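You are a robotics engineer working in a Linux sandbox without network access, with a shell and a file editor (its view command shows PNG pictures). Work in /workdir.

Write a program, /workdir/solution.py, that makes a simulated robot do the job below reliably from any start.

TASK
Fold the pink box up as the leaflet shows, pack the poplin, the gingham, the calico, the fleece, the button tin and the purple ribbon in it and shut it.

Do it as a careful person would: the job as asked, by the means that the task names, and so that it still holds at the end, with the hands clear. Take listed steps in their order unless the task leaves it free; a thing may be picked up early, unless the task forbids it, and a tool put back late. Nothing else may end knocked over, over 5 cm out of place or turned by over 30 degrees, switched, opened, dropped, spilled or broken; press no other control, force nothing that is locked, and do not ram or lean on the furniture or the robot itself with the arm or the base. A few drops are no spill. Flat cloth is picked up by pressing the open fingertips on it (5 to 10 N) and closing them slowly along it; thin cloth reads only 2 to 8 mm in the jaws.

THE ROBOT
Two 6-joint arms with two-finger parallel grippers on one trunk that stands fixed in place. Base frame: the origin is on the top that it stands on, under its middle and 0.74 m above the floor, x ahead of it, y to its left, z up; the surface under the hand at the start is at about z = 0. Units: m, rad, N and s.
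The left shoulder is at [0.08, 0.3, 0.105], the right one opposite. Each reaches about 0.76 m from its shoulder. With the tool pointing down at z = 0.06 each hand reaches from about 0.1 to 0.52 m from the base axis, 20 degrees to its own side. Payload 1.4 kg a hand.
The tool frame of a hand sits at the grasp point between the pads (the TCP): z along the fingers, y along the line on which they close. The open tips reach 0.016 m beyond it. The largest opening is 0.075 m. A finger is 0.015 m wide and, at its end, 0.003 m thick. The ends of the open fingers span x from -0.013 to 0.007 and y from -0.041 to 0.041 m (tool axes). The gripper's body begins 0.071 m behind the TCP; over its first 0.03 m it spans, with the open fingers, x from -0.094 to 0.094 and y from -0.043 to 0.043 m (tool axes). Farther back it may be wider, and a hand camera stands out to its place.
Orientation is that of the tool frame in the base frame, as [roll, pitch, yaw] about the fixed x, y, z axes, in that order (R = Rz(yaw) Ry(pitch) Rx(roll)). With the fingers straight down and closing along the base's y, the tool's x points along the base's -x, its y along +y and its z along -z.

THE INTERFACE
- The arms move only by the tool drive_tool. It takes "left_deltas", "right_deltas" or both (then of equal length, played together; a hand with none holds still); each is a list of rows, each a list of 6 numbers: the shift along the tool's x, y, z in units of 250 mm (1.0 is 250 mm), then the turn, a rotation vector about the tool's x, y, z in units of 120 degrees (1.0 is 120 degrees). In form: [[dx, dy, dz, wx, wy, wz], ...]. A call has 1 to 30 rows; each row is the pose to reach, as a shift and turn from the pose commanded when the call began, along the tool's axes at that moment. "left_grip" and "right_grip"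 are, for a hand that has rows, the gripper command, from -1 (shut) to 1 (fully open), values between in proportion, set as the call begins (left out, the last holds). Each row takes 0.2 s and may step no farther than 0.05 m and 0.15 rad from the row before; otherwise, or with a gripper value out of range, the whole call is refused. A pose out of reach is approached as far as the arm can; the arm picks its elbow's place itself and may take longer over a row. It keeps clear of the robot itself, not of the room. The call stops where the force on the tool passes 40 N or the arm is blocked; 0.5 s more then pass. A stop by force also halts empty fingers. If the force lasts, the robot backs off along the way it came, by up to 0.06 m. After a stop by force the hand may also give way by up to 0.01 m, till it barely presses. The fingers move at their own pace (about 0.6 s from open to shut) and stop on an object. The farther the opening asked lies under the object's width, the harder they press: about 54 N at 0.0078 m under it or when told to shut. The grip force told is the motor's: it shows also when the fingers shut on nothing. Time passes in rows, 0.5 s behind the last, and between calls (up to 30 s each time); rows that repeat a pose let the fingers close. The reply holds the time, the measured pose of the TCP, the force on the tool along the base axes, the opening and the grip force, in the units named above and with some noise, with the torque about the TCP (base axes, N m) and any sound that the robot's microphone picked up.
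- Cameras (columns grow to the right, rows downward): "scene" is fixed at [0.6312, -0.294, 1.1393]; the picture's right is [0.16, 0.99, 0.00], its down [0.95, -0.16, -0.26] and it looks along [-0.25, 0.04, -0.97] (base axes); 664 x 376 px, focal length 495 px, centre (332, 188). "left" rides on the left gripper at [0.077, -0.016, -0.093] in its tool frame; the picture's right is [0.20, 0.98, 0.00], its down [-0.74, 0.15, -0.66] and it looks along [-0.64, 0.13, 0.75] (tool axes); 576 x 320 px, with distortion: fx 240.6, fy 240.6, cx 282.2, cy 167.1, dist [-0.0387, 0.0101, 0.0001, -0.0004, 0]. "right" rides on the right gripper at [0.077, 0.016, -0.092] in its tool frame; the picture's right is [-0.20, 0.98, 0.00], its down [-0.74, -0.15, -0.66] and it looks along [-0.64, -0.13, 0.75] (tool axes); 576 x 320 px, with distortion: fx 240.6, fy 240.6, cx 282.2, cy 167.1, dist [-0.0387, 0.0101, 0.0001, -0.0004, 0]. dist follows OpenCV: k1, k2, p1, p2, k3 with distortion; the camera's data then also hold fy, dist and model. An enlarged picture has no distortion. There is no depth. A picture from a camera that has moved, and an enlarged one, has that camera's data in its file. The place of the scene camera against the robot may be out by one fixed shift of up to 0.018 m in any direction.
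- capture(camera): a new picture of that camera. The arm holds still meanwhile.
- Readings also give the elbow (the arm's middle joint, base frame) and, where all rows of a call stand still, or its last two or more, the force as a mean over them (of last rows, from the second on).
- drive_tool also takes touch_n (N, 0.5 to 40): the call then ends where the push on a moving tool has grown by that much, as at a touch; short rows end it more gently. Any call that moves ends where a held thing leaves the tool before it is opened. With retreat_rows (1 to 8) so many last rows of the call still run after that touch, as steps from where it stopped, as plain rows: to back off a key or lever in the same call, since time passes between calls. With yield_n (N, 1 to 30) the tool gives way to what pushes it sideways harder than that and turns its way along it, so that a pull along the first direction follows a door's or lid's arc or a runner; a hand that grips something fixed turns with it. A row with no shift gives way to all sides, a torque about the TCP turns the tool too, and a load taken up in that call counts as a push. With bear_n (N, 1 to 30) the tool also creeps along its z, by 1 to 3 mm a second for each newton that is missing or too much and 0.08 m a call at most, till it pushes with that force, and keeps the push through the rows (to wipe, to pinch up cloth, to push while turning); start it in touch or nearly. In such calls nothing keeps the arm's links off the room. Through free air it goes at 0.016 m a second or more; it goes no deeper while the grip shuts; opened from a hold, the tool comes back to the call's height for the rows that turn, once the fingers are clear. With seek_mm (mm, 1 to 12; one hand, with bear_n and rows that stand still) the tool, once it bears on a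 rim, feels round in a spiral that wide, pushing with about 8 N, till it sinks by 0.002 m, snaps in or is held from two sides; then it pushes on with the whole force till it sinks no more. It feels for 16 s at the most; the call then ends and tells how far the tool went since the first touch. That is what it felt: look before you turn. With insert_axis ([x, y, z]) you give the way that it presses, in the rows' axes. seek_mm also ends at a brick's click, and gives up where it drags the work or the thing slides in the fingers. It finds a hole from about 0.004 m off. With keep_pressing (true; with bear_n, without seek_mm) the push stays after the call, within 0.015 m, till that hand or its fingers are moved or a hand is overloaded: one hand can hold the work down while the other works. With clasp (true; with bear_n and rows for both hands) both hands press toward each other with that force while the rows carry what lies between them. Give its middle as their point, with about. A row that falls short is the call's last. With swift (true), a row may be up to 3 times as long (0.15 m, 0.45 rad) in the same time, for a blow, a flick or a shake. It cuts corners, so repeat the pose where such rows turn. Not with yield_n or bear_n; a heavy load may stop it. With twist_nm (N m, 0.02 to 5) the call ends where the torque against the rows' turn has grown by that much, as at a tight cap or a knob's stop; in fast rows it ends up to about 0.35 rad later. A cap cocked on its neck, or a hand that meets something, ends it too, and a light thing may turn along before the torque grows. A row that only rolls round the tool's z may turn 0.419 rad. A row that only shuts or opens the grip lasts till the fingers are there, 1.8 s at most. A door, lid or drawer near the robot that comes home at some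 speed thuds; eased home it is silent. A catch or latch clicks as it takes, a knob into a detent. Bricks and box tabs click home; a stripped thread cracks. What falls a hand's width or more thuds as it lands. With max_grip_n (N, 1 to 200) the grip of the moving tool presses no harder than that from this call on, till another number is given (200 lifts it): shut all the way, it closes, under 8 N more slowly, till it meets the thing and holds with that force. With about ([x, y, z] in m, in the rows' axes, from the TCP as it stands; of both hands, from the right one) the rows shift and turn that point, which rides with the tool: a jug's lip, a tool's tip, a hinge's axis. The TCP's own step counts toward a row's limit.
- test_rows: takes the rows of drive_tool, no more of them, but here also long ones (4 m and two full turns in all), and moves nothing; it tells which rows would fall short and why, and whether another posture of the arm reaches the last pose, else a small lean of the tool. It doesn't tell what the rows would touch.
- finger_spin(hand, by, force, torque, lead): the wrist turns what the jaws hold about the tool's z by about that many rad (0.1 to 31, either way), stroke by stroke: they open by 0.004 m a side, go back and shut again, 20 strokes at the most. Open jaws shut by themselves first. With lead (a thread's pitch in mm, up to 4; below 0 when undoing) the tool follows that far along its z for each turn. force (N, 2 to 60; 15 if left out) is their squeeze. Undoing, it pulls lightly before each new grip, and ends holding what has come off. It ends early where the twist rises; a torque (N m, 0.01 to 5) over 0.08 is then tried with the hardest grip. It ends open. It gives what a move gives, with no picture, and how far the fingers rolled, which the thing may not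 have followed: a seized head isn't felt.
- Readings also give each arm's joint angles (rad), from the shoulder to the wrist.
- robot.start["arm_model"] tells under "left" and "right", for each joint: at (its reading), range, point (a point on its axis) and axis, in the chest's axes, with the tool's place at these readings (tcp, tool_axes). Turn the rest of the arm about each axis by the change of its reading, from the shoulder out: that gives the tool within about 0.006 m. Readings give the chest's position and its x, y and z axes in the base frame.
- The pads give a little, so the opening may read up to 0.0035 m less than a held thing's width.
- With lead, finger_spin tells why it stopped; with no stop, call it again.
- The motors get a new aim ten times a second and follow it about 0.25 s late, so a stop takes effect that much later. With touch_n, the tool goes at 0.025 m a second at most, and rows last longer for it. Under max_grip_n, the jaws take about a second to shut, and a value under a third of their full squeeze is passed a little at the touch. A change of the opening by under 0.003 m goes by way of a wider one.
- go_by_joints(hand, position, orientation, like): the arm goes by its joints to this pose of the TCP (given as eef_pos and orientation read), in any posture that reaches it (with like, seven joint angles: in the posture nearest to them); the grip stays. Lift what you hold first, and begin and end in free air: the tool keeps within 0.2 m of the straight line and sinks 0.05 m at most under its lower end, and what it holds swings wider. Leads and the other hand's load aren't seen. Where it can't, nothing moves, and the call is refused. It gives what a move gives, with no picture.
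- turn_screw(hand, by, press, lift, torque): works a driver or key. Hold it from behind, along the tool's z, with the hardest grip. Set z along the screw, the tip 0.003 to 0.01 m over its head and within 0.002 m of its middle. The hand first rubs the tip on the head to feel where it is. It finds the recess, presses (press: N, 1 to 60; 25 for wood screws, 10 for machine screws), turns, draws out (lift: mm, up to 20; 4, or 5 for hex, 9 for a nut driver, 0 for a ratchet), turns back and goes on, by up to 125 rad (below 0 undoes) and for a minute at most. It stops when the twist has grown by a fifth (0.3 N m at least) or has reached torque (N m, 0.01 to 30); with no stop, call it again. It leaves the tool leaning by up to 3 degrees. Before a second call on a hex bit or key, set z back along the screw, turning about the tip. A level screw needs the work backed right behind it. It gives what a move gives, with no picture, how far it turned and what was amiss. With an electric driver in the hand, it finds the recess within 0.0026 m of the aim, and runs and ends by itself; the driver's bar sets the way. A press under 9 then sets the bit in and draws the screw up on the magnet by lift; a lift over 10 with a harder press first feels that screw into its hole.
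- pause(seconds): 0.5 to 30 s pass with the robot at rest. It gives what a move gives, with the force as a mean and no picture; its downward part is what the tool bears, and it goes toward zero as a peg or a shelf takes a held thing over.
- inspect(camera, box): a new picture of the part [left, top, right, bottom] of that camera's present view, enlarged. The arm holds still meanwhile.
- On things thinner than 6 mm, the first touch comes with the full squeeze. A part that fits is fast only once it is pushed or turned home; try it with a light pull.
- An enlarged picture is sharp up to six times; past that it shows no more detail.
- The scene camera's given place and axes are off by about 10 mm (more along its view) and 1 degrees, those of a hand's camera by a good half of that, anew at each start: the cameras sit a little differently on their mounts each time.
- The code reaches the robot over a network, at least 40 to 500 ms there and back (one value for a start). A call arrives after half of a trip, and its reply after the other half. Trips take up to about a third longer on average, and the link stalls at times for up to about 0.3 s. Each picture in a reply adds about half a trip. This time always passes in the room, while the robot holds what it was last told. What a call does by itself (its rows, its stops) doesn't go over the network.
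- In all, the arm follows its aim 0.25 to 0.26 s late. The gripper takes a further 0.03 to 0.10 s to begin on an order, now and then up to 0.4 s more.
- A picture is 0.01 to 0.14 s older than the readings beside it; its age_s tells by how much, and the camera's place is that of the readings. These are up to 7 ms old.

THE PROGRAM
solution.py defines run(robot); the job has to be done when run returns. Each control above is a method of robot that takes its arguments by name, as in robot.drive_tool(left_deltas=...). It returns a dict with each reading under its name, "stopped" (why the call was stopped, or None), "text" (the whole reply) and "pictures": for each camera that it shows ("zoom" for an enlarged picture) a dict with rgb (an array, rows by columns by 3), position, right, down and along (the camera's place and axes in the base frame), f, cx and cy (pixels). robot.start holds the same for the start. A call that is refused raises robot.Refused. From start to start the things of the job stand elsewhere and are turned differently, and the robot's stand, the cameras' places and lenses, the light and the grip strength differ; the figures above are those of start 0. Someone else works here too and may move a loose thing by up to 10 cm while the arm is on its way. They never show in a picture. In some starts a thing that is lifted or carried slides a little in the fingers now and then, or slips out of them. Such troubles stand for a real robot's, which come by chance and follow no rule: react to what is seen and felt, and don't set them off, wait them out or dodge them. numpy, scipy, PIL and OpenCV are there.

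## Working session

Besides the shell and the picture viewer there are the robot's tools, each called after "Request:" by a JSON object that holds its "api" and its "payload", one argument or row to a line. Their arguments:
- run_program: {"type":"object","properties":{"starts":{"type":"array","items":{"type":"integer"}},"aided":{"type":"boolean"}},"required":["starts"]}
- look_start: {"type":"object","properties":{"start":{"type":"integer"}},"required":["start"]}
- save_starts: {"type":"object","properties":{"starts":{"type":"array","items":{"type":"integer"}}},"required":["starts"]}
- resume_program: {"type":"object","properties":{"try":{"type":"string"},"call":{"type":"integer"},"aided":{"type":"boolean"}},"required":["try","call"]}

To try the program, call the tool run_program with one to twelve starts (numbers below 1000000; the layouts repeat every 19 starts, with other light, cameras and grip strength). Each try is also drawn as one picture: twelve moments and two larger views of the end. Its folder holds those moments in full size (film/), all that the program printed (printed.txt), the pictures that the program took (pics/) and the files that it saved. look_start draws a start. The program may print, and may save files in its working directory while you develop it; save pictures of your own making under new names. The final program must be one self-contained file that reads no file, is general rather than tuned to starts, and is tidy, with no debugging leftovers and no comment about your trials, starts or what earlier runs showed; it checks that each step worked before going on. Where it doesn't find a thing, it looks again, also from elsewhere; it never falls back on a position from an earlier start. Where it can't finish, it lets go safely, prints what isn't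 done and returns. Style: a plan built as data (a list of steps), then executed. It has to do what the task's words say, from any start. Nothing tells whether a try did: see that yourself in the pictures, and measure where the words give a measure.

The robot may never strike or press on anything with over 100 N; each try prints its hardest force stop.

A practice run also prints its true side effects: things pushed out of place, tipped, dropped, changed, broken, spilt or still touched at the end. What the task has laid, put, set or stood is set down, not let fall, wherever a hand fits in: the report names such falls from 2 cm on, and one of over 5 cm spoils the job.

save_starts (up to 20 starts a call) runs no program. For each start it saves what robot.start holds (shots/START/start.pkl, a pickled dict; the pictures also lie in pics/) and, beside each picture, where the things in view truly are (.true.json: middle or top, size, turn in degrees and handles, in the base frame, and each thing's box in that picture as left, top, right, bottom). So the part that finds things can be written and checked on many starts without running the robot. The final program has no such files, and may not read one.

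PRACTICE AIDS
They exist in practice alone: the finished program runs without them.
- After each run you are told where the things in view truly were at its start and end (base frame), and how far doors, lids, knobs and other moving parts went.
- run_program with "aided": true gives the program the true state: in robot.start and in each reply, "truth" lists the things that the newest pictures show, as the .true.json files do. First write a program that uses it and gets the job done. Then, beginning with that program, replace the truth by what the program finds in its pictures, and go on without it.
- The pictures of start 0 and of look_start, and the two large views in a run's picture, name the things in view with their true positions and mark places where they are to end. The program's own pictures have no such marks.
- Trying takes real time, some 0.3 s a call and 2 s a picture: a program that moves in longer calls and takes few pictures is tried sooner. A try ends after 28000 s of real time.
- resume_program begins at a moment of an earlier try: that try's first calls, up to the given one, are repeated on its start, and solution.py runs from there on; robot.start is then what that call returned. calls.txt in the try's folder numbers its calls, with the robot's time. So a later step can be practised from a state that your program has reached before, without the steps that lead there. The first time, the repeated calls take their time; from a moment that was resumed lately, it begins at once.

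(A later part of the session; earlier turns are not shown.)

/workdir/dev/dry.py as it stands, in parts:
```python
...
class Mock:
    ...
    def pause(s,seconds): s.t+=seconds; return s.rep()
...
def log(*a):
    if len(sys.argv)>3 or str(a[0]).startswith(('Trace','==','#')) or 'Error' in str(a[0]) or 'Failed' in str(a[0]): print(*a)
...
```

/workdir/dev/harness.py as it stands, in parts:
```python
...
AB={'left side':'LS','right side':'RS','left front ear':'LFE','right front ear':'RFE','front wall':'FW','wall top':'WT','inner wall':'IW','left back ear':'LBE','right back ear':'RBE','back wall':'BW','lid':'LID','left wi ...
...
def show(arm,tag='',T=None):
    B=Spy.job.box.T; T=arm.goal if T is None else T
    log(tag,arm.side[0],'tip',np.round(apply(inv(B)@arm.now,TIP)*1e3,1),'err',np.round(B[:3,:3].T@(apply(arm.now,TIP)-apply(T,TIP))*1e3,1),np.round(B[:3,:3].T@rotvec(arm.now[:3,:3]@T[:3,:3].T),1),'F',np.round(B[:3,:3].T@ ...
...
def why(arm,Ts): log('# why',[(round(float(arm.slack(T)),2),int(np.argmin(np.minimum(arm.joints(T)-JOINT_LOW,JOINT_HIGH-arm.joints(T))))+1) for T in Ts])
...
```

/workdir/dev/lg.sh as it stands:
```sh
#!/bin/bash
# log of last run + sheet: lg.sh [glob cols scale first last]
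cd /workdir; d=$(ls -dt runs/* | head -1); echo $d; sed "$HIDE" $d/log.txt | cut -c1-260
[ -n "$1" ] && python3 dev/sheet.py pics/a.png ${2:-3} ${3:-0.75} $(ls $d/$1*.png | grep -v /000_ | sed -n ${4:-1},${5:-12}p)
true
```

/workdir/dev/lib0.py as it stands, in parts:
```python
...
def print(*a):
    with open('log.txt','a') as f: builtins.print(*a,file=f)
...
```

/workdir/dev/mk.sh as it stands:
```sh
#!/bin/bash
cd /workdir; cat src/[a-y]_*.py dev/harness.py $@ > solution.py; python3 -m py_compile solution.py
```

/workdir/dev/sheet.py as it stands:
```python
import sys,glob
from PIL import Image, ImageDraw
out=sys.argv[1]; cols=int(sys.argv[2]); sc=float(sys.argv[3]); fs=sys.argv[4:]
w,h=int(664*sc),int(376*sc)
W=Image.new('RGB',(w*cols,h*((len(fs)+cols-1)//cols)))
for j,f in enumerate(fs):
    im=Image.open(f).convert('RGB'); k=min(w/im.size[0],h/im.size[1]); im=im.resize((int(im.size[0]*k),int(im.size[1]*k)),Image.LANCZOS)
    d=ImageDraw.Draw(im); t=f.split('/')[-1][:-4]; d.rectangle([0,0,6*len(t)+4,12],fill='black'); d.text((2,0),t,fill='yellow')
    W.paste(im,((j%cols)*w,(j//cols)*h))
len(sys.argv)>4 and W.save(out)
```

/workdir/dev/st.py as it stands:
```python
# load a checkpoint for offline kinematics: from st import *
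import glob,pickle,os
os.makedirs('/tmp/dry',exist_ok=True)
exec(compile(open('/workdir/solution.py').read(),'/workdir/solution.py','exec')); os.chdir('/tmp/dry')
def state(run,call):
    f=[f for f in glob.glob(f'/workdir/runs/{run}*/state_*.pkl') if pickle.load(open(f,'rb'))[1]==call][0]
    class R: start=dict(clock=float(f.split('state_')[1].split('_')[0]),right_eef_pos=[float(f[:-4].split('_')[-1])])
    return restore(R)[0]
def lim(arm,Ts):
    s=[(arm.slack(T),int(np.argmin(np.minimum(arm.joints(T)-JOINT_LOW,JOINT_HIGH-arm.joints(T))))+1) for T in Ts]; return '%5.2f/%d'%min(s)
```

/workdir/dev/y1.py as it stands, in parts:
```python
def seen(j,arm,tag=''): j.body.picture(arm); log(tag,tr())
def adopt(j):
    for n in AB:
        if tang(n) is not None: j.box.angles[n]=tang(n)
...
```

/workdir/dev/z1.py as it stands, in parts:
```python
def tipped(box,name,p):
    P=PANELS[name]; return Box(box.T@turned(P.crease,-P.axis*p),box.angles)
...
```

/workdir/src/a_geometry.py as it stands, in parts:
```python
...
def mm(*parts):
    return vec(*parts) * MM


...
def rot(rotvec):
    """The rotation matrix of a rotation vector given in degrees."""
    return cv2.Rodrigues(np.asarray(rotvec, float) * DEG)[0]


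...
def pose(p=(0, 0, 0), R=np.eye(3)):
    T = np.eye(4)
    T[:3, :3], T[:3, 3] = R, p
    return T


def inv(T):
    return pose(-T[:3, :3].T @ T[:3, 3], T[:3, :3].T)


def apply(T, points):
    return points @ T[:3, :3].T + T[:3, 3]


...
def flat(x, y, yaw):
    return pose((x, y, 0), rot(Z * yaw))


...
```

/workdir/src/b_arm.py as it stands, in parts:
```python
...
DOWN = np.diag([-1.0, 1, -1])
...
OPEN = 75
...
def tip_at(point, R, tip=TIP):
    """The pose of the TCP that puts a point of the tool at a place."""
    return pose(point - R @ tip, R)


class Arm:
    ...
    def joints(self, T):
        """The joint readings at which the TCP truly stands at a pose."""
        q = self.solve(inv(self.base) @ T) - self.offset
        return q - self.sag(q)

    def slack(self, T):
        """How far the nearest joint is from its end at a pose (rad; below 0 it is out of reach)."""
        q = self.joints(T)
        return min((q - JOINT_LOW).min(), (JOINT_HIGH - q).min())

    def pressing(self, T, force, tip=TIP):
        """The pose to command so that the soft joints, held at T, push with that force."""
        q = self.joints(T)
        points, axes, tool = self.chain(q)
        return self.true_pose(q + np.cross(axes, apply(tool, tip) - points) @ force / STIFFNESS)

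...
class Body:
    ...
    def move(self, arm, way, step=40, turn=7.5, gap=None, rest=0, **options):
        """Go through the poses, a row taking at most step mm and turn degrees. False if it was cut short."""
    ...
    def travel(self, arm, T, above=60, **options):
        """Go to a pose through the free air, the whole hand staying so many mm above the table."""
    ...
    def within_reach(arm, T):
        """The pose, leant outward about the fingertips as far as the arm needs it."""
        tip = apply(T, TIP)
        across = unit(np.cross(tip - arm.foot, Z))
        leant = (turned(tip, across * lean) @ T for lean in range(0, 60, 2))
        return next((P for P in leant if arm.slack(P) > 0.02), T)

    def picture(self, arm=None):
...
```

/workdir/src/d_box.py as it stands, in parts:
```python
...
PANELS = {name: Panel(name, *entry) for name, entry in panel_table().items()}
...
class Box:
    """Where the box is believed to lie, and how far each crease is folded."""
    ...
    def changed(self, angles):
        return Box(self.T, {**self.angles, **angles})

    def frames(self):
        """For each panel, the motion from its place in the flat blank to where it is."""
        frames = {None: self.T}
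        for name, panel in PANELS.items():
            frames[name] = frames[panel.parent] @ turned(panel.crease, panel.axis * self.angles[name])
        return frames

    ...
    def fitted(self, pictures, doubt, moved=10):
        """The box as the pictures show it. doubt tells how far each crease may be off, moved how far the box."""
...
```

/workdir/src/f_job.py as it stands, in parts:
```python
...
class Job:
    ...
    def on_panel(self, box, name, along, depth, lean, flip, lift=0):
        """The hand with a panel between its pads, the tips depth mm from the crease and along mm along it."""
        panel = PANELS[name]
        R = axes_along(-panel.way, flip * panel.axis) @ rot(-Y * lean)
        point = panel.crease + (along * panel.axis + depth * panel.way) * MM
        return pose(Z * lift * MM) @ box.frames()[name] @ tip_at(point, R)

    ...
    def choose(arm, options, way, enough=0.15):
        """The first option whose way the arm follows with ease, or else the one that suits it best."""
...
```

Request:
{"api": "resume_program", "payload": {
  "try": "035_start15",
  "call": 386,
  "aided": true
}}

```text
start 15: the program ran to its end; ended at 888 s after 64 calls; force stops 0; side effects: none; picture: runs/036_start15/film.png
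truly, at the start (base frame, m): pink box middle [0.313, -0.298, 0.002], turned 84.0 degrees; poplin middle [0.279, 0.215, 0.016], turned -35.0 degrees; gingham middle [0.367, 0.146, 0.016], turned -40.0 degrees; calico middle [0.231, 0.153, 0.016], turned -41.0 degrees; fleece middle [0.32, 0.084, 0.016], turned -36.0 degrees; button tin middle [0.189, 0.087, 0.017], turned -38.0 degrees; purple ribbon middle [0.268, 0.026, 0.017], turned -38.0 degrees; pink box front wall middle [0.404, -0.308, 0.002], turned to -0.0 degrees (shut 90.0, open 0.0); pink box wall top middle [0.426, -0.311, 0.002], turned to -0.0 degrees (shut 90.0, open 0.0); pink box inner wall middle [0.448, -0.313, 0.002], turned to 0.0 degrees (shut 90.0, open 0.0); pink box right front ear middle [0.418, -0.188, 0.002], turned to 0.0 degrees (shut 90.0, open 0.0); pink box left front ear middle [0.391, -0.429, 0.002], turned to 0.0 degrees (shut 90.0, open 0.0); pink box right side middle [0.326, -0.178, 0.002], turned to 0.0 degrees (shut 90.0, open 0.0); pink box left side middle [0.299, -0.418, 0.002], turned to 0.0 degrees (shut 90.0, open 0.0); pink box back wall middle [0.222, -0.288, 0.002], turned to -0.0 degrees (shut 90.0, open 0.0); pink box right back ear middle [0.236, -0.168, 0.002], turned to 0.0 degrees (shut 90.0, open 0.0)
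truly, at the end (base frame, m): pink box middle [0.43, -0.436, 0.002], turned 72.0 degrees; poplin middle [0.279, 0.215, 0.016], turned -35.0 degrees; pink box inside top [0.428, -0.435, 0.003], turned 72.0 degrees; gingham middle [0.367, 0.146, 0.016], turned -40.0 degrees; calico middle [0.231, 0.153, 0.016], turned -41.0 degrees; fleece middle [0.32, 0.084, 0.016], turned -36.0 degrees; button tin middle [0.189, 0.087, 0.017], turned -38.0 degrees; purple ribbon middle [0.268, 0.026, 0.017], turned -38.0 degrees; pink box left back ear middle [0.338, -0.489, 0.02], turned to 83.0 degrees (shut 90.0, open 0.0); pink box back wall middle [0.344, -0.407, 0.005], turned to 10.6 degrees (shut 90.0, open 0.0); pink box lid middle [0.263, -0.381, 0.021], turned to -0.1 degrees (shut 90.0, open 0.0); pink box left lid wing middle [0.233, -0.473, 0.036], turned to 89.3 degrees (shut 90.0, open 0.0); pink box right back ear middle [0.389, -0.339, 0.021], turned to 88.1 degrees (shut 90.0, open 0.0); pink box left side middle [0.398, -0.532, 0.021], turned to 91.6 degrees (shut 90.0, open 0.0); pink box lid flap middle [0.204, -0.361, 0.048], turned to 88.5 degrees (shut 90.0, open 0.0); pink box right lid wing middle [0.294, -0.289, 0.036], turned to 88.6 degrees (shut 90.0, open 0.0)
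truly, parts that move: pink box front wall turns from 90 (shut) to 0 (open) degrees: -0 at the start, -0 to 89.3 on the way, 89.3 at the end; pink box wall top turns from 90 (shut) to 0 (open) degrees: -0 at the start, -0 to 81.8 on the way, 81.8 at the end; pink box inner wall turns from 90 (shut) to 0 (open) degrees: 0 at the start, 0 to 97.3 on the way, 97 at the end; pink box right front ear turns from 90 (shut) to 0 (open) degrees: 0 at the start, 0 to 89.5 on the way, 89.5 at the end; pink box left front ear turns from 90 (shut) to 0 (open) degrees: 0 at the start, 0 to 0 on the way, 0 at the end; pink box right side turns from 90 (shut) to 0 (open) degrees: 0 at the start, 0 to 90.9 on the way, 90.8 at the end; pink box left side turns from 90 (shut) to 0 (open) degrees: 0 at the start, 0 to 92.1 on the way, 91.6 at the end; pink box back wall turns from 90 (shut) to 0 (open) degrees: -0 at the start, -0.6 to 33.1 on the way, 10.6 at the end
```

```bash
cd /workdir && HIDE='s/ \(FW\|WT\|IW\|.FE\)[0-9]\S*//g' dev/lg.sh 'pics/*' 4 0.55 1 20
```

```text
runs/036_start15
resumed 035_start15/state_764.3_0.293.pkl 764.3
== done 28 fix call 387 t 765.4
# carry (0, 1)
shut r tip [-100.7   -1.3   20.9] err [ 0.3 -1.3  3.4] [-0.2  0.  -0.1] F [0.7 0.1 0.7] M [ 0.04 -0.08 -0.08] gap 2.1 T[[0.392, -0.281, 0.002] 152.0 0] LS92 LBE84 RBE88 BW11
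 fit 397 E[[ 470.47 -335.31   -0.06] 68.8 410] LS95 RS92 LBE84~3 RBE88~3 BW11 FL92~2 | T[[0.47, -0.334, 0.002] 69.0 0] LS92 LBE84 RBE88 BW11 FL89
== done 29 carry call 398 t 783.6
# over (10, 1)
in T[[0.47, -0.334, 0.002] 69.0 0] LS92 LBE84 RBE88 BW11 FL89
 T[[0.473, -0.333, 0.003] 67.0 1] LS92 LBE84 RBE88 BW11 LW29 FL89
shut r tip [-108.8  178.4   30.4] err [0.9 1.8 1.1] [ 0.8 -0.5 -0.3] F [-0.2  0.4  0.8] M [-0.09 -0.2   0.07] gap 2.1 T[[0.473, -0.333, 0.003] 67.0 1] LS92 LBE84 RBE88 BW11 LW29 FL89
over r tip [-75.7 169.3  11.5] err [-2.  -0.3  3.8] [0.2 0.6 0.3] F [-0.6 -0.2  0.2] M [ 0.03 -0.03  0.01] gap 1.8 T[[0.442, -0.223, 0.015] 104.0 10] LS92 LBE84 RBE88 BW10 LW149 FL89
 T[[0.442, -0.223, 0.015] 104.0 10] LS92 LBE84 RBE88 BW10 LW149 FL89
 fit 417 E[[ 445.44 -221.82   -0.07] 102.9 411] LS94~2 RS96 LBE84~3 RBE88~3 BW10 LW90~3 FL91~2 | T[[0.446, -0.222, 0.002] 103.0 0] LS92 RS91 LBE84 RBE88 BW10 LW89 FL89
== done 30 over call 418 t 827.8
== done 31 fix call 419 t 828.9
# carry (10, 1)
shut r tip [-100.1    0.4   19.1] err [0.8 0.4 1.6] [-0.2  0.1  0. ] F [ 0.  -0.3  0.7] M [ 0.04 -0.09  0.06] gap 2.1 T[[0.445, -0.219, 0.002] 103.0 0] LS92 LBE84 RBE88 BW10 LW89
 fit 429 E[[ 474.45 -331.81   -0.02] 113.8 445] LS94~2 RS93~2 LBE84~3 RBE88~3 BW10 LW90~2 FL91~2 | T[[0.474, -0.332, 0.002] 113.0 0] RS91 LBE84 RBE88 BW10 LW89 FL89
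== done 32 carry call 430 t 844.8
# over (0, -1)
in T[[0.474, -0.332, 0.002] 113.0 0] RS91 LBE84 RBE88 BW10 LW89 FL89
 T[[0.477, -0.334, 0.005] 114.0 3] RS91 LBE84 RBE88 BW10 LW89 RW29 FL89
shut r tip [109.3 177.5  26.7] err [-0.4  0.1  0.4] [0.4 0.2 0.1] F [0.4 0.6 0.8] M [-0.11  0.17 -0.07] gap 2.1 T[[0.477, -0.334, 0.005] 114.0 3] RS91 LBE84 RBE88 BW10 LW89 RW29 FL89
over r tip [ 99.9 162.5  13.6] err [ 0.8 -1.4  6.6] [ 0.8 -0.3 -0.4] F [2.5 0.1 2. ] M [ 0.08 -0.   -0.22] gap 2.1 T[[0.429, -0.435, 0.016] 71.0 11] RS91 LBE83 RBE88 BW11 LW89 RW148 FL89
 T[[0.429, -0.435, 0.016] 71.0 11] RS91 LBE83 RBE88 BW11 LW89 RW148 FL89
 fit 449 E[[ 431.02 -438.04   -0.05] 72.3 393] LS95 RS94 LBE83~3 RBE88~3 BW9 LW91~2 RW89~3 FL91~2 | T[[0.43, -0.436, 0.002] 72.0 0] LS92 RS91 LBE83 RBE88 BW11 LW89 RW89 FL88
== done 33 over call 450 t 888.4
```

View /workdir/pics/a.png

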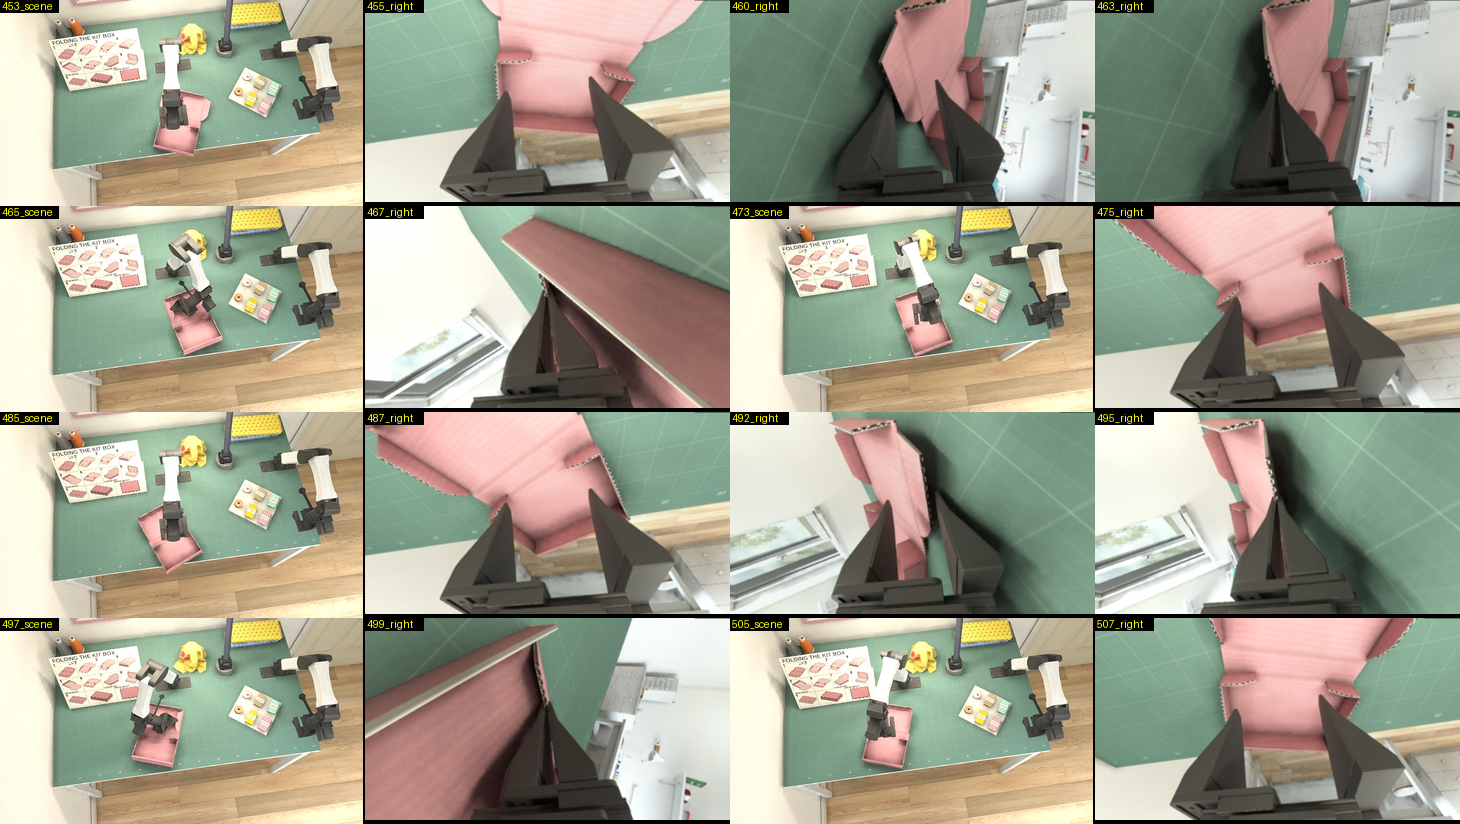

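```bash
cd /workdir && cat > dev/z2.py <<'E'
def stop_front(j):
    arm=j.left; b=j.body; B=j.box.T
    at=lambda l,y,z: B@tip_at(mm(0,y,z),rot(X*l)@rot(Z*-90)@DOWN@rot(Z*180),mm(6,0,16))
    l=j.choose(arm,range(35,60,5),lambda l:[at(l,-90,60),at(l,-74,15)]); log('# stop',l,arm.joints(at(l,-74,15)),at(l,-74,15)[:3,0])
    b.travel(arm,at(l,-95,60),gap=OPEN); b.move(arm,[at(l,-90,15),at(l,-74,15)],step=15,rest=1); j.unpin_way=[at(l,-90,15),at(l,-130,60)]
def shut(j,u=105):
    arm=j.right; b=j.body; a0=j.box.angles['back wall']
    def ps(phi,off=0,f=0,du=0):
        F=j.box.changed({'back wall':min(phi,90),'lid':max(0,phi-90)}).frames()['lid']
        R=j.box.T[:3,:3]@rot(-X*np.interp(phi,(90,170),(48,15)))@rot(Z*90)@DOWN@rot(Z*180)
        tool=mm(6,0,16)
        return arm.pressing(tip_at(apply(F,mm(0,110.3+u+du,-off)),R,tool),F[:3,2]*f,tool)
    log('#',ps(a0)[:3,:3]); why(arm,[ps(a0,15,0,45)]+[ps(p) for p in range(50,181,10)])
    b.travel(arm,ps(a0,15,0,45),gap=OPEN,above=130); b.move(arm,[ps(a0,15),ps(a0)],step=15)
    for p in (70,90,105,120,130,140,150,160,165,170,175,180):
        b.move(arm,[ps(p,0,1.5)],step=10,rest=1); b.picture(j.left); show(arm,p,ps(p))
        if p==130: j.unpin_way[-1]=j.box.T@pose(mm(0,-110,0))@inv(j.box.T)@j.unpin_way[-1]; b.move(j.left,j.unpin_way)
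    b.move(arm,[ps(180,0,6)],rest=2); b.picture(j.left); show(arm,'press',ps(180))
def let(j,t):
    arm=j.right; b=j.body
    for k in range(0,t,30): b.robot.pause(seconds=min(30,t-k))
    b.move(arm,[pose(Z*.08)@arm.goal],step=10); b.picture(j.left); seen(j,None,'free'); b.robot.pause(seconds=30); b.picture(j.left); seen(j,None,'30 s')
PLAN=[None]*34+[(fix,),(carry,'left side',0,[flat(.37,-.33,105)]),(fix,),(bw,92,(1,15,90)),(fix,),(carry,'left side',-20,[flat(.38,-.28,140),flat(.35,-.18,170)]),(stop_front,),(shut,),(let,1)]
def view(j,moved=10,at=None):
    b=j.body; c=j.box.T[:3,3]
    if j.box.angles['back wall']<25: b.travel(j.right,at if at is not None else b.within_reach(j.right,pose((max(.25,c[0]-.1),c[1],.125),rot(-Y*5)@DOWN)),gap=OPEN)
    else: b.move(j.right,[b.within_reach(j.right,pose(Z*.04)@j.right.goal)],gap=OPEN)
    s=b.picture(); adopt(j); p=b.picture(j.right); adopt(j)
    j.box=j.box.fitted([s,p],{n:3 for n,a in j.box.angles.items() if abs(a)>3},moved)
E
dev/mk.sh dev/y[1-6].py dev/z[12].py && python3 dev/dry.py 036 450
```

```text
== done 34 fix call 451 t 888.9
# carry (0, 1)
== done 35 carry call 462 t 903.0
== done 36 fix call 463 t 903.5
Trace choose:raise Failed(f"the work is out of the {arm.side} arm's reach") < bw:o=j.choose(arm,(1,-1),lambda o:sum(ways(o),[]),.1); w=ways(o); log('#  
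 Failed: the work is out of the right arm's reach
```

```bash
cd /workdir && cat > /tmp/r.py <<'E'
import sys; sys.path.insert(0,'/workdir/dev')
from st import *
j=state('036',450); arm=j.right
ys=range(60,300,10)
print('yaw                  ',' '.join('%3d'%y for y in ys))
for name in ('left side','right side'):
  s=PANELS[name].axis[1]
  for t0 in (15,25):
   for c in ((.3,-.25),(.3,-.33),(.36,-.25),(.36,-.33)):
    row=[]
    for yaw in ys:
        B=Box(flat(*c,yaw),j.box.angles)
        sl=[min(arm.slack(j.on_panel(tipped(B,'back wall',p),name,20*s,d,-t0*f*s,f)) for p,d in ((0,55),(0,15),(30,15),(60,15),(92,15))) for f in (1,-1)]
        row.append(('+' if sl[0]>.1 else ' ')+('-' if sl[1]>.1 else ' '))
    print('%-2s %s %3d '%(AB[name],'%.2f %.2f'%c,t0),'  ','  '.join(row))
E
python3 /tmp/r.py
```

```text
yaw                    60  70  80  90 100 110 120 130 140 150 160 170 180 190 200 210 220 230 240 250 260 270 280 290
LS 0.30 -0.25  15                         +   +                                                                     
LS 0.30 -0.33  15                                                                                                   
LS 0.36 -0.25  15         +                   +   +   +                                                             
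LS 0.36 -0.33  15                     +   +   +   +                                                                 
LS 0.30 -0.25  25                             +   +   +                                                             
LS 0.30 -0.33  25                     +   +   +                                                                     
LS 0.36 -0.25  25                                                                                                   
LS 0.36 -0.33  25                                     +                                                             
RS 0.30 -0.25  15                  -                                                                                
RS 0.30 -0.33  15                                                                                                   
RS 0.36 -0.25  15      -   -   -                   -                                                                
RS 0.36 -0.33  15      -   -                                                                                        
RS 0.30 -0.25  25          -   -                                                                                    
RS 0.30 -0.33  25      -                                                                                            
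RS 0.36 -0.25  25                                                                                                   
RS 0.36 -0.33  25                                                                                                   
```

```bash
cd /workdir && sed -i 's/flat(.37,-.33,105)/flat(.36,-.31,130)/; s/(bw,92,(1,15,90))/(bw,92,(1,15,90),15)/; s/flat(.38,-.28,140),flat/flat/' dev/z2.py && dev/mk.sh dev/y[1-6].py dev/z[12].py && python3 dev/dry.py 036 450
```

```text
== done 34 fix call 451 t 888.9
# carry (0, 1)
== done 35 carry call 462 t 904.2
== done 36 fix call 463 t 904.7
# bw 1
== done 37 bw call 494 t 1056.9
== done 38 fix call 495 t 1057.4
# carry (0, 1)
== done 39 carry call 506 t 1069.3
# stop 35 [-0.86  0.65  1.36  0.65  0.48  0.83] [ 0.14  0.81 -0.57]
== done 40 stop_front call 509 t 1077.4
# [[-0.12 -0.98  0.13]
 [-0.66  0.17  0.73]
 [-0.74  0.   -0.67]]
# why [(-0.25, 4), (-0.05, 4), (-0.05, 4), (-0.01, 4), (0.05, 4), (0.15, 4), (0.24, 4), (0.31, 4), (0.37, 4), (0.42, 4), (0.46, 4), (0.49, 4), (0.52, 4), (0.54, 4), (0.62, 4)]
Trace move:raise Failed(f"a place is out of the {arm.side} arm's reach") < travel:if not self.move(arm, thin_out(arm.goal, way + [T]), **options): < shut:b.travel(arm,ps(a0,15,0,45),gap=OPEN,above=130); b.move(arm,[ps(a0,15) 
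 Failed: a place is out of the right arm's reach
```

```bash
cd /workdir && sed -i 's/@rot(Z\*90)@DOWN@rot(Z\*180)/@rot(Z*90)@DOWN/; s/flat(.35,-.18,170)/flat(.35,-.17,155)/' dev/z2.py && dev/mk.sh dev/y[1-6].py dev/z[12].py && python3 dev/dry.py 036 450 | tail -9
```

```text
== done 39 carry call 506 t 1069.1
# stop 35 [-0.8   0.81  1.07  0.95  0.58  1.18] [ 0.35  0.74 -0.57]
== done 40 stop_front call 510 t 1079.3
# [[ 0.28  0.91  0.31]
 [ 0.61 -0.42  0.67]
 [ 0.74 -0.   -0.67]]
# why [(0.01, 4), (0.2, 4), (0.2, 4), (0.24, 4), (0.31, 4), (0.42, 4), (0.31, 6), (0.17, 6), (0.05, 6), (-0.05, 6), (-0.12, 6), (-0.19, 6), (-0.23, 6), (-0.27, 6), (-0.28, 6)]
Trace move:raise Failed(f"a place is out of the {arm.side} arm's reach") < shut:b.move(arm,[ps(p,0,1.5)],step=10,rest=1); b.picture(j.left); show(arm, 
 Failed: a place is out of the right arm's reach
```

```bash
cd /workdir && sed -i 's/@rot(Z\*90)@DOWN/@rot(Z*180)@DOWN/; s/tool=mm(6,0,16)/tool=mm(0,3,16)/; s/gap=OPEN,above=130/gap=0,above=110/' dev/z2.py && dev/mk.sh dev/y[1-6].py dev/z[12].py && python3 dev/dry.py 036 450 | tail -9
```

```text
== done 39 carry call 506 t 1069.1
# stop 35 [-0.8   0.81  1.07  0.95  0.58  1.18] [ 0.35  0.74 -0.57]
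== done 40 stop_front call 510 t 1079.3
# [[-0.91  0.28  0.31]
 [ 0.42  0.61  0.67]
 [-0.    0.74 -0.67]]
# why [(-0.01, 4), (0.2, 4), (0.22, 4), (0.27, 4), (0.35, 4), (0.45, 4), (0.5, 4), (0.54, 4), (0.57, 4), (0.59, 4), (0.6, 4), (0.61, 4), (0.61, 4), (0.61, 4), (0.68, 4)]
Trace move:raise Failed(f"a place is out of the {arm.side} arm's reach") < travel:if not self.move(arm, thin_out(arm.goal, way + [T]), **options): < shut:b.travel(arm,ps(a0,15,0,45),gap=0,above=110); b.move(arm,[ps(a0,15),ps 
 Failed: a place is out of the right arm's reach
```

```bash
cd /workdir && sed -i 's/b.travel(arm,ps(a0,15,0,45),gap=0,above=110);/side=pose(j.box.T[:3,0]*-.13); b.travel(arm,pose(j.box.T[:3,0]*-.2)@ps(a0,15),gap=0,above=70);/' dev/z2.py && dev/mk.sh dev/y[1-6].py dev/z[12].py && python3 dev/dry.py 036 450 | tail -4
```

```text
 [-0.    0.74 -0.67]]
# why [(-0.01, 4), (0.2, 4), (0.22, 4), (0.27, 4), (0.35, 4), (0.45, 4), (0.5, 4), (0.54, 4), (0.57, 4), (0.59, 4), (0.6, 4), (0.61, 4), (0.61, 4), (0.61, 4), (0.68, 4)]
Trace move:raise Failed(f"a place is out of the {arm.side} arm's reach") < travel:if not self.move(arm, thin_out(arm.goal, way + [T]), **options): < shut:side=pose(j.box.T[:3,0]*-.13); b.travel(arm,pose(j.box.T[:3,0]*-.2)@ps 
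 Failed: a place is out of the right arm's reach
```

```bash
cd /workdir && sed -i 's/b.travel(arm,pose(j.box.T\[:3,0\]\*-.2)@ps(a0,15),gap=0,above=70);/b.travel(arm,b.within_reach(arm,pose(Z*.1)@ps(a0,-140,0,-90)),gap=0,above=70); b.move(arm,[b.within_reach(arm,T) for T in (ps(a0,-40,0,45),ps(a0,15,0,45),ps(a0,15,0,20))],step=20);/' dev/z2.py && dev/mk.sh dev/y[1-6].py dev/z[12].py && python3 dev/dry.py 036 450 | tail -3
```

```text
# why [(-0.01, 4), (0.2, 4), (0.22, 4), (0.27, 4), (0.35, 4), (0.45, 4), (0.5, 4), (0.54, 4), (0.57, 4), (0.59, 4), (0.6, 4), (0.61, 4), (0.61, 4), (0.61, 4), (0.68, 4)]
== done 41 shut call 554 t 1115.2
== done 42 let call 564 t 1150.0
```

Request:
{"api": "resume_program", "payload": {
  "try": "036_start15",
  "call": 450,
  "aided": true
}}

```text
start 15: the program ran to its end; ended at 1179 s after 114 calls; force stops 0; side effects: none; picture: runs/037_start15/film.png
truly, at the start (base frame, m): pink box middle [0.313, -0.298, 0.002], turned 84.0 degrees; poplin middle [0.279, 0.215, 0.016], turned -35.0 degrees; gingham middle [0.367, 0.146, 0.016], turned -40.0 degrees; calico middle [0.231, 0.153, 0.016], turned -41.0 degrees; fleece middle [0.32, 0.084, 0.016], turned -36.0 degrees; button tin middle [0.189, 0.087, 0.017], turned -38.0 degrees; purple ribbon middle [0.268, 0.026, 0.017], turned -38.0 degrees; pink box front wall middle [0.404, -0.308, 0.002], turned to -0.0 degrees (shut 90.0, open 0.0); pink box wall top middle [0.426, -0.311, 0.002], turned to -0.0 degrees (shut 90.0, open 0.0); pink box inner wall middle [0.448, -0.313, 0.002], turned to 0.0 degrees (shut 90.0, open 0.0); pink box right front ear middle [0.418, -0.188, 0.002], turned to 0.0 degrees (shut 90.0, open 0.0); pink box left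 front ear middle [0.391, -0.429, 0.002], turned to 0.0 degrees (shut 90.0, open 0.0); pink box right side middle [0.326, -0.178, 0.002], turned to 0.0 degrees (shut 90.0, open 0.0); pink box left side middle [0.299, -0.418, 0.002], turned to 0.0 degrees (shut 90.0, open 0.0); pink box back wall middle [0.222, -0.288, 0.002], turned to -0.0 degrees (shut 90.0, open 0.0); pink box right back ear middle [0.236, -0.168, 0.002], turned to 0.0 degrees (shut 90.0, open 0.0)
truly, at the end (base frame, m): pink box middle [0.481, 0.051, 0.012], turned 149.0 degrees; poplin middle [0.279, 0.215, 0.016], turned -35.0 degrees; pink box inside top [0.48, 0.049, 0.013], turned 149.0 degrees; gingham middle [0.367, 0.146, 0.016], turned -39.0 degrees; calico middle [0.231, 0.153, 0.016], turned -41.0 degrees; fleece middle [0.32, 0.084, 0.016], turned -36.0 degrees; button tin middle [0.189, 0.087, 0.017], turned -38.0 degrees; purple ribbon middle [0.268, 0.026, 0.017], turned -38.0 degrees; pink box lid flap middle [0.368, -0.135, 0.097], turned to 79.9 degrees (shut 90.0, open 0.0); pink box back wall middle [0.435, -0.025, 0.01], turned to 33.3 degrees (shut 90.0, open 0.0); pink box right back ear middle [0.376, 0.031, 0.021], turned to 88.4 degrees (shut 90.0, open 0.0); pink box right side middle [0.393, 0.101, 0.031], turned to 90.6 degrees (shut 90.0, open 0.0); pink box lid middle [0.396, -0.09, 0.05], turned to 4.5 degrees (shut 90.0, open 0.0); pink box wall top middle [0.513, 0.104, 0.061], turned to 82.0 degrees (shut 90.0, open 0.0); pink box inner wall middle [0.512, 0.103, 0.042], turned to 96.8 degrees (shut 90.0, open 0.0); pink box left back ear middle [0.511, -0.051, 0.02], turned to 87.2 degrees (shut 90.0, open 0.0)
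truly, parts that move: pink box front wall turns from 90 (shut) to 0 (open) degrees: -0 at the start, -0 to 89.3 on the way, 89.3 at the end; pink box wall top turns from 90 (shut) to 0 (open) degrees: -0 at the start, -0 to 82 on the way, 82 at the end; pink box inner wall turns from 90 (shut) to 0 (open) degrees: 0 at the start, 0 to 97.1 on the way, 96.8 at the end; pink box right front ear turns from 90 (shut) to 0 (open) degrees: 0 at the start, 0 to 0 on the way, 0 at the end; pink box left front ear turns from 90 (shut) to 0 (open) degrees: 0 at the start, 0 to 89.5 on the way, 89.5 at the end; pink box right side turns from 90 (shut) to 0 (open) degrees: 0 at the start, 0 to 90.9 on the way, 90.6 at the end; pink box left side turns from 90 (shut) to 0 (open) degrees: 0 at the start, 0 to 92 on the way, 92 at the end; pink box back wall turns from 90 (shut) to 0 (open) degrees: -0 at the start, -0 to 81.8 on the way, 33.3 at the end
```

```bash
cd /workdir && HIDE='s/ \(FW\|WT\|IW\|.FE\|.S\)[0-9]\S*//g' dev/lg.sh 'pics/*left' 4 0.55 1 20
```

```text
runs/037_start15
resumed 036_start15/state_888.4_0.3304.pkl 888.4
== done 34 fix call 451 t 889.5
# carry (0, 1)
shut r tip [-98.8  -0.8  17.4] err [ 2.1 -0.8 -0.1] [-0.  -0.4  0.2] F [0.2 0.1 0.6] M [ 0.04  0.02 -0.03] gap 2.1 T[[0.43, -0.433, 0.002] 72.0 0] LBE83 RBE88 BW11 LW89
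 fit 461 E[[ 361.58 -310.25   -0.04] 129.7 452] LBE83~3 RBE88~3 BW10 LW90~2 RW89~3 FL92~2 | T[[0.36, -0.309, 0.002] 129.0 0] LBE83 RBE88 BW11 RW88
== done 35 carry call 462 t 906.6
== done 36 fix call 463 t 907.7
# bw 1
shut r tip [-100.    18.4   18. ] err [ 1.  -1.6  1.5] [-0.3 -0.  -0.2] F [-0.3 -0.7  0.7] M [ 0.02 -0.1  -0.  ] gap 2.1 T[[0.36, -0.308, 0.002] 129.0 0] LBE83 RBE88 BW10 LW89
tipped r tip [-100.9   89.9   65.6] err [ 0.1  1.5 13.1] [ 1.8 -0.1  0.2] F [ 0.7 -0.1 14.4] M [ 2.09 -0.13 -0.14] gap 2.1 T[[0.305, -0.353, 0.084] 129.0 90] LBE89 BW81 LID6 LW89 FL80
held r tip [-100.9   89.9   65.6] err [ 0.1  1.5 13.1] [ 1.8 -0.1  0.2] F [ 0.7 -0.1 14.4] M [ 2.09 -0.13 -0.14] gap 2.1 T[[0.305, -0.353, 0.084] 129.0 90] LBE89 BW81 LID7 LW89 FL80
after 1 T[[0.358, -0.311, 0.002] 129.0 0] LBE87 RBE88 BW35 LW89
shut r tip [-100.7   20.    17.9] err [ 0.2 -0.   1.4] [-0.4 -0.  -0.3] F [-0.3 -0.2  0.2] M [-0.01 -0.03 -0.05] gap 2.1 T[[0.359, -0.311, 0.002] 129.0 0] LBE87 BW35 LW89
tipped r tip [-101.3   90.9   65.4] err [-0.3  2.5 12.9] [1.8 0.3 0.2] F [-0.6 -1.1 15.8] M [ 2.17 -0.4   0.17] gap 2.1 T[[0.304, -0.354, 0.084] 130.0 90] LBE89 BW81 LID6 LW89 FL80
held r tip [-101.3   90.9   65.4] err [-0.3  2.5 12.9] [1.8 0.3 0.2] F [-0.6 -1.1 15.8] M [ 2.17 -0.4   0.17] gap 2.1 T[[0.304, -0.354, 0.084] 130.0 90] LBE89 BW81 LID7 LW89 FL80
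after 15 T[[0.358, -0.311, 0.002] 129.0 0] LBE87 RBE88 BW37 LW89
shut r tip [-100.6   19.4   16.9] err [ 0.3 -0.6  0.4] [-0.2 -0.3 -0.1] F [0.3 0.  0.1] M [0.02 0.02 0.02] gap 2.1 T[[0.358, -0.311, 0.002] 129.0 0] LBE87 BW37 LW89
tipped r tip [-100.9   90.8   65.4] err [ 0.1  2.4 12.8] [1.8 0.1 0.4] F [ 1.  -0.1 14.8] M [ 2.14 -0.27  0.03] gap 2.1 T[[0.303, -0.354, 0.083] 130.0 90] LBE89 BW82 LID6 LW89 FL80
held r tip [-100.9   90.8   65.4] err [ 0.1  2.4 12.8] [1.8 0.1 0.4] F [ 1.  -0.1 14.8] M [ 2.14 -0.27  0.03] gap 2.1 T[[0.303, -0.355, 0.083] 129.0 90] LBE89 BW81 LID7 LW89 FL80
after 90 T[[0.358, -0.312, 0.002] 129.0 0] LBE87 RBE88 BW37 LW89
 fit 493 E[[ 358.4  -313.14   -0.06] 129.8 310] LBE87~3 RBE88~3 BW37 LW89~3 RW89~3 FL92~3 | T[[0.358, -0.312, 0.002] 129.0 0] LBE87 BW37 LW89
== done 37 bw call 494 t 1065.8
== done 38 fix call 495 t 1066.9
# carry (0, 1)
shut r tip [-100.3  -21.4   18.7] err [ 0.6 -1.4  1.2] [ 0.  -0.  -0.1] F [ 0.5  0.6 -0.3] M [0.01 0.03 0.04] gap 2.1 T[[0.357, -0.311, 0.002] 130.0 0] LBE87 BW37 LW89
 fit 505 E[[ 350.71 -172.5    -0.06] 154.9 287] LBE87~3 RBE88~3 BW36 LW89~3 RW90~2 FL92~3 | T[[0.351, -0.17, 0.002] 154.0 0] LBE87 BW37 LW89
== done 39 carry call 506 t 1081.1
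# stop 35 [-0.81  0.82  1.05  0.96  0.58  1.18] [ 0.35  0.74 -0.57]
NOTE 509 left hand out of reach, approached as far as the arm can: row 2 (row 2: the arm would meet the other arm; short by 0.01 m and 0.0 rad)
== done 40 stop_front call 510 t 1090.8
# [[-0.91  0.28  0.32]
 [ 0.42  0.61  0.67]
 [-0.    0.74 -0.67]]
# why [(0.03, 4), (0.2, 4), (0.22, 4), (0.26, 4), (0.34, 4), (0.44, 4), (0.5, 4), (0.54, 4), (0.56, 4), (0.58, 4), (0.6, 4), (0.6, 4), (0.61, 4), (0.61, 4), (0.68, 4)]
70 r tip [  1.6 121.3 135.6] err [ 1.6 -2.9  1.8] [-1.  -0.5  0.1] F [ 0.1  0.  -0.6] M [0.03 0.03 0.01] gap 0.0 T[[0.37, -0.13, 0.01] 154.0 7] LW89 RW88 FL80
90 r tip [  0.3  72.7 144.9] err [ 0.3 -2.4  2. ] [-1.2 -0.5  0.1] F [-0.5  0.5 -0. ] M [ 0.01  0.02 -0.02] gap 0.0 T[[0.393, -0.09, 0.012] 153.0 9] RBE88 BW45 FL80
105 r tip [  0.6  45.9 139.7] err [ 0.6 -2.2 -0.3] [-0.7 -0.3 -0. ] F [ 0.3  0.3 -0.2] M [-0.03 -0.   -0.02] gap 0.0 T[[0.41, -0.064, 0.01] 152.0 7] LBE88 RBE88 BW46 FL80
120 r tip [ -0.5  22.1 129.7] err [-0.5 -0.8 -0.5] [-0.6  0.1  0.1] F [ 0.4  0.6 -0.6] M [-0.03 -0.03  0.01] gap 0.0 T[[0.428, -0.039, 0.007] 150.0 4] LBE88 RBE88 BW46 LW89 RW88 FL80
130 r tip [ -0.2   8.3 119.6] err [-0.3  0.5 -0.4] [-0.3 -0.2  0. ] F [ 0.9  0.5 -0.6] M [ 0.   -0.01  0.01] gap 0.0 T[[0.444, -0.017, 0.002] 150.0 0] LBE88 RBE88 BW47 LW89 RW88 FL80
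140 r tip [  0.6  -4.5 107.1] err [ 0.6  0.7 -0.4] [-0.4 -0.2  0.2] F [ 0.7  0.7 -0.1] M [-0.    0.01  0.05] gap 0.0 T[[0.458, 0.016, 0.008] 148.0 5] RBE89 BW36 LID5 FL80
150 r tip [  0.4 -15.2  90.9] err [ 0.4  0.6 -1.9] [ 0.1 -0.4  0.3] F [ 0.5  0.4 -0.1] M [0.04 0.02 0.03] gap 0.0 T[[0.469, 0.034, 0.011] 148.0 7] RBE89 BW35 LID5 FL80
160 r tip [  0.3 -22.6  73.3] err [ 0.3  1.1 -3.2] [-0.  -0.6  0. ] F [ 0.4  0.7 -0.1] M [-0.    0.01 -0.  ] gap 0.0 T[[0.472, 0.036, 0.009] 148.0 6] RBE88 BW35 LID5 FL80
165 r tip [ -0.1 -25.   65.1] err [-0.1  1.6 -2.9] [ 0.4 -0.2  0.1] F [ 0.3  0.6 -0.2] M [ 0.02  0.02 -0.02] gap 0.0 T[[0.474, 0.042, 0.011] 148.0 8] RBE88 BW35 LID5 FL80
170 r tip [  0.6 -25.9  56.4] err [ 0.6  2.7 -2.7] [ 0.2 -0.3  0.2] F [0.5 0.7 0.2] M [-0.04 -0.03 -0.02] gap 0.0 T[[0.477, 0.045, 0.012] 148.0 8] RBE88 BW34 LID5 FL80
175 r tip [  0.5 -27.2  48.2] err [ 0.5  2.8 -1.8] [ 0.5 -0.2  0.2] F [0.2 0.4 0.3] M [ 0.02 -0.01 -0.04] gap 0.0 T[[0.479, 0.048, 0.012] 149.0 8] RBE88 BW34 LID5 FL80
180 r tip [  0.5 -27.5  40.2] err [ 0.5  3.  -0.7] [ 0.5 -0.2  0.2] F [-0.2  0.2  0.2] M [ 0.02 -0.01  0.02] gap 0.0 T[[0.481, 0.051, 0.012] 149.0 8] LBE87 RBE88 BW33 LID4 FL80
press r tip [  2.6 -19.   27.2] err [  2.5  11.5 -13.7] [ 3.5 -0.6 -0.5] F [-0.2 -0.1  0. ] M [ 0.04 -0.02  0.03] gap 0.0 T[[0.481, 0.051, 0.012] 149.0 8] LBE87 RBE88 BW33 LID4 FL80
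== done 41 shut call 554 t 1140.4
free T[[0.481, 0.051, 0.012] 149.0 8] LBE87 RBE88 BW33 LID4 FL80
30 s T[[0.481, 0.051, 0.012] 149.0 8] LBE87 RBE88 BW33 LID4 FL80
== done 42 let call 564 t 1178.7
```

View /workdir/pics/a.png

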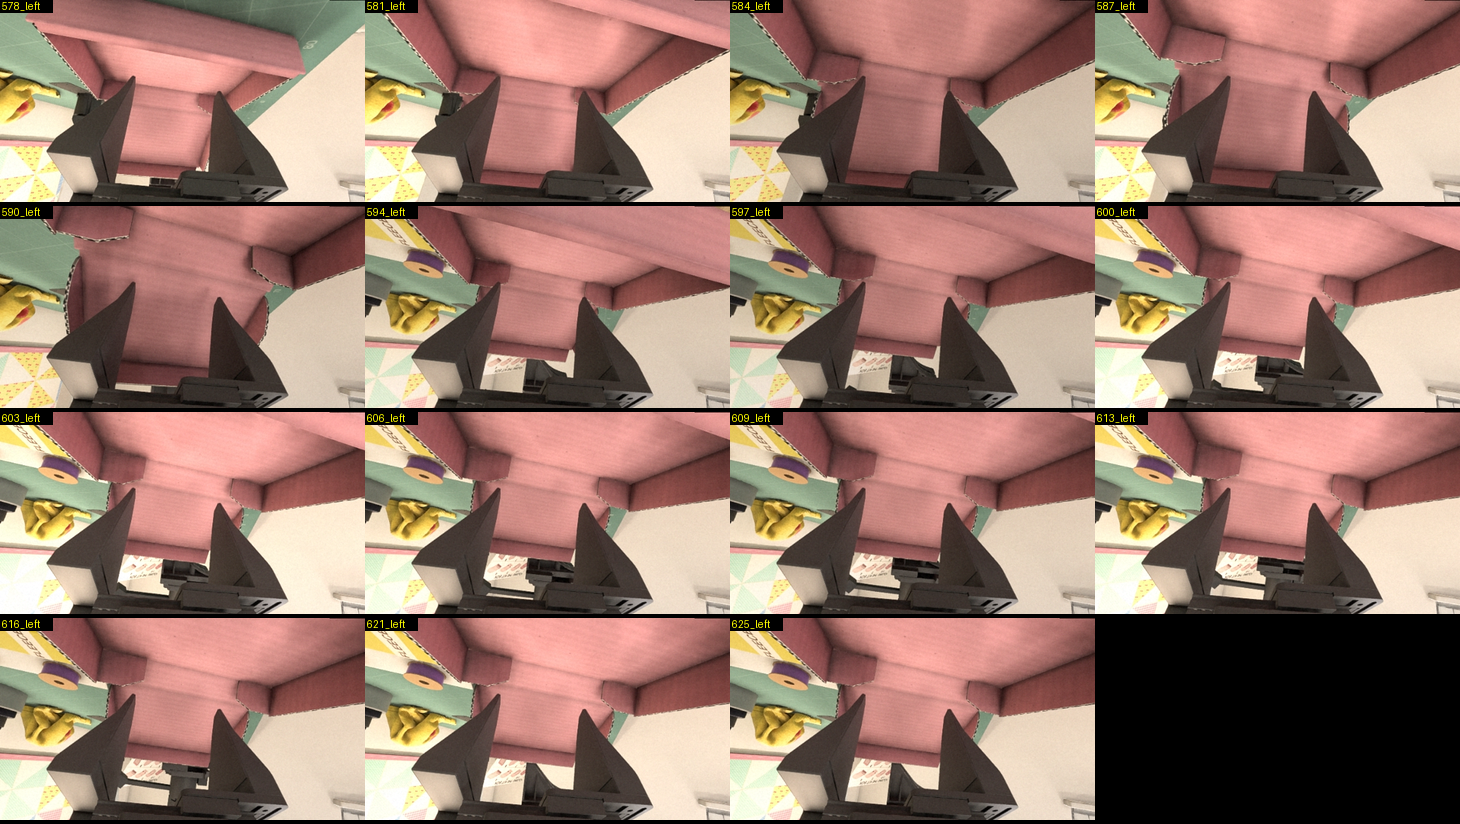

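```bash
cd /workdir && python3 - <<'E'
import sys; sys.path.insert(0,'/workdir/dev'); from ed import sub
f='/workdir/dev/z2.py'
sub(f,"b.move(arm,[ps(a0,15),ps(a0)],step=15)","stop_front(j); b.move(arm,[ps(a0+5,15),ps(a0+10)],step=15)")
sub(f,"(bw,92,(1,15,90),15)","(bw,76,(10,),15)"); sub(f,"(stop_front,),","")
sub(f,"ps(a0,15,0,20))","ps(a0,15,0,36))")
sub(f,"(70,90,105,120,130,140,150,160,165,170,175,180)","(70,90,110,130,140,150,160,170,175,180)")
E
dev/mk.sh dev/y[1-6].py dev/z[12].py && python3 dev/dry.py 037 463 | tail -3
```

```text
# stop 35 [-0.8   0.81  1.07  0.95  0.58  1.18] [ 0.35  0.74 -0.57]
== done 40 shut call 531 t 990.1
== done 41 let call 541 t 1024.9
```

Request:
{"api": "resume_program", "payload": {
  "try": "037_start15",
  "call": 463,
  "aided": true
}}

```text
start 15: the program ran to its end; ended at 1042 s after 78 calls; force stops 0; side effects: none; picture: runs/038_start15/film.png
truly, at the start (base frame, m): pink box middle [0.313, -0.298, 0.002], turned 84.0 degrees; poplin middle [0.279, 0.215, 0.016], turned -35.0 degrees; gingham middle [0.367, 0.146, 0.016], turned -40.0 degrees; calico middle [0.231, 0.153, 0.016], turned -41.0 degrees; fleece middle [0.32, 0.084, 0.016], turned -36.0 degrees; button tin middle [0.189, 0.087, 0.017], turned -38.0 degrees; purple ribbon middle [0.268, 0.026, 0.017], turned -38.0 degrees; pink box front wall middle [0.404, -0.308, 0.002], turned to -0.0 degrees (shut 90.0, open 0.0); pink box wall top middle [0.426, -0.311, 0.002], turned to -0.0 degrees (shut 90.0, open 0.0); pink box inner wall middle [0.448, -0.313, 0.002], turned to 0.0 degrees (shut 90.0, open 0.0); pink box right front ear middle [0.418, -0.188, 0.002], turned to 0.0 degrees (shut 90.0, open 0.0); pink box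 left front ear middle [0.391, -0.429, 0.002], turned to 0.0 degrees (shut 90.0, open 0.0); pink box right side middle [0.326, -0.178, 0.002], turned to 0.0 degrees (shut 90.0, open 0.0); pink box left side middle [0.299, -0.418, 0.002], turned to 0.0 degrees (shut 90.0, open 0.0); pink box back wall middle [0.222, -0.288, 0.002], turned to -0.0 degrees (shut 90.0, open 0.0); pink box right back ear middle [0.236, -0.168, 0.002], turned to 0.0 degrees (shut 90.0, open 0.0)
truly, at the end (base frame, m): pink box middle [0.484, 0.036, 0.005], turned 152.0 degrees; poplin middle [0.279, 0.215, 0.016], turned -35.0 degrees; pink box inside top [0.483, 0.034, 0.006], turned 152.0 degrees; gingham middle [0.367, 0.146, 0.016], turned -40.0 degrees; calico middle [0.231, 0.153, 0.016], turned -41.0 degrees; fleece middle [0.32, 0.084, 0.016], turned -36.0 degrees; button tin middle [0.189, 0.087, 0.017], turned -38.0 degrees; purple ribbon middle [0.268, 0.026, 0.017], turned -38.0 degrees; pink box lid flap middle [0.393, -0.133, 0.125], turned to 88.9 degrees (shut 90.0, open 0.0); pink box wall top middle [0.516, 0.094, 0.047], turned to 81.9 degrees (shut 90.0, open 0.0); pink box inner wall middle [0.514, 0.092, 0.029], turned to 96.9 degrees (shut 90.0, open 0.0); pink box right side middle [0.395, 0.083, 0.024], turned to 90.7 degrees (shut 90.0, open 0.0); pink box front wall middle [0.518, 0.098, 0.028], turned to 89.3 degrees (shut 90.0, open 0.0); pink box lid middle [0.412, -0.099, 0.069], turned to 5.7 degrees (shut 90.0, open 0.0); pink box right back ear middle [0.382, 0.012, 0.021], turned to 88.5 degrees (shut 90.0, open 0.0); pink box back wall middle [0.443, -0.041, 0.013], turned to 38.9 degrees (shut 90.0, open 0.0)
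truly, parts that move: pink box front wall turns from 90 (shut) to 0 (open) degrees: -0 at the start, -0 to 89.3 on the way, 89.3 at the end; pink box wall top turns from 90 (shut) to 0 (open) degrees: -0 at the start, -0 to 81.9 on the way, 81.9 at the end; pink box inner wall turns from 90 (shut) to 0 (open) degrees: 0 at the start, 0 to 97 on the way, 96.9 at the end; pink box right front ear turns from 90 (shut) to 0 (open) degrees: 0 at the start, 0 to 0 on the way, 0 at the end; pink box left front ear turns from 90 (shut) to 0 (open) degrees: 0 at the start, 0 to 89.5 on the way, 89.5 at the end; pink box right side turns from 90 (shut) to 0 (open) degrees: 0 at the start, 0 to 90.8 on the way, 90.7 at the end; pink box left side turns from 90 (shut) to 0 (open) degrees: 0 at the start, 0 to 92 on the way, 92 at the end; pink box back wall turns from 90 (shut) to 0 (open) degrees: -0 at the start, -0 to 91.2 on the way, 38.9 at the end
```

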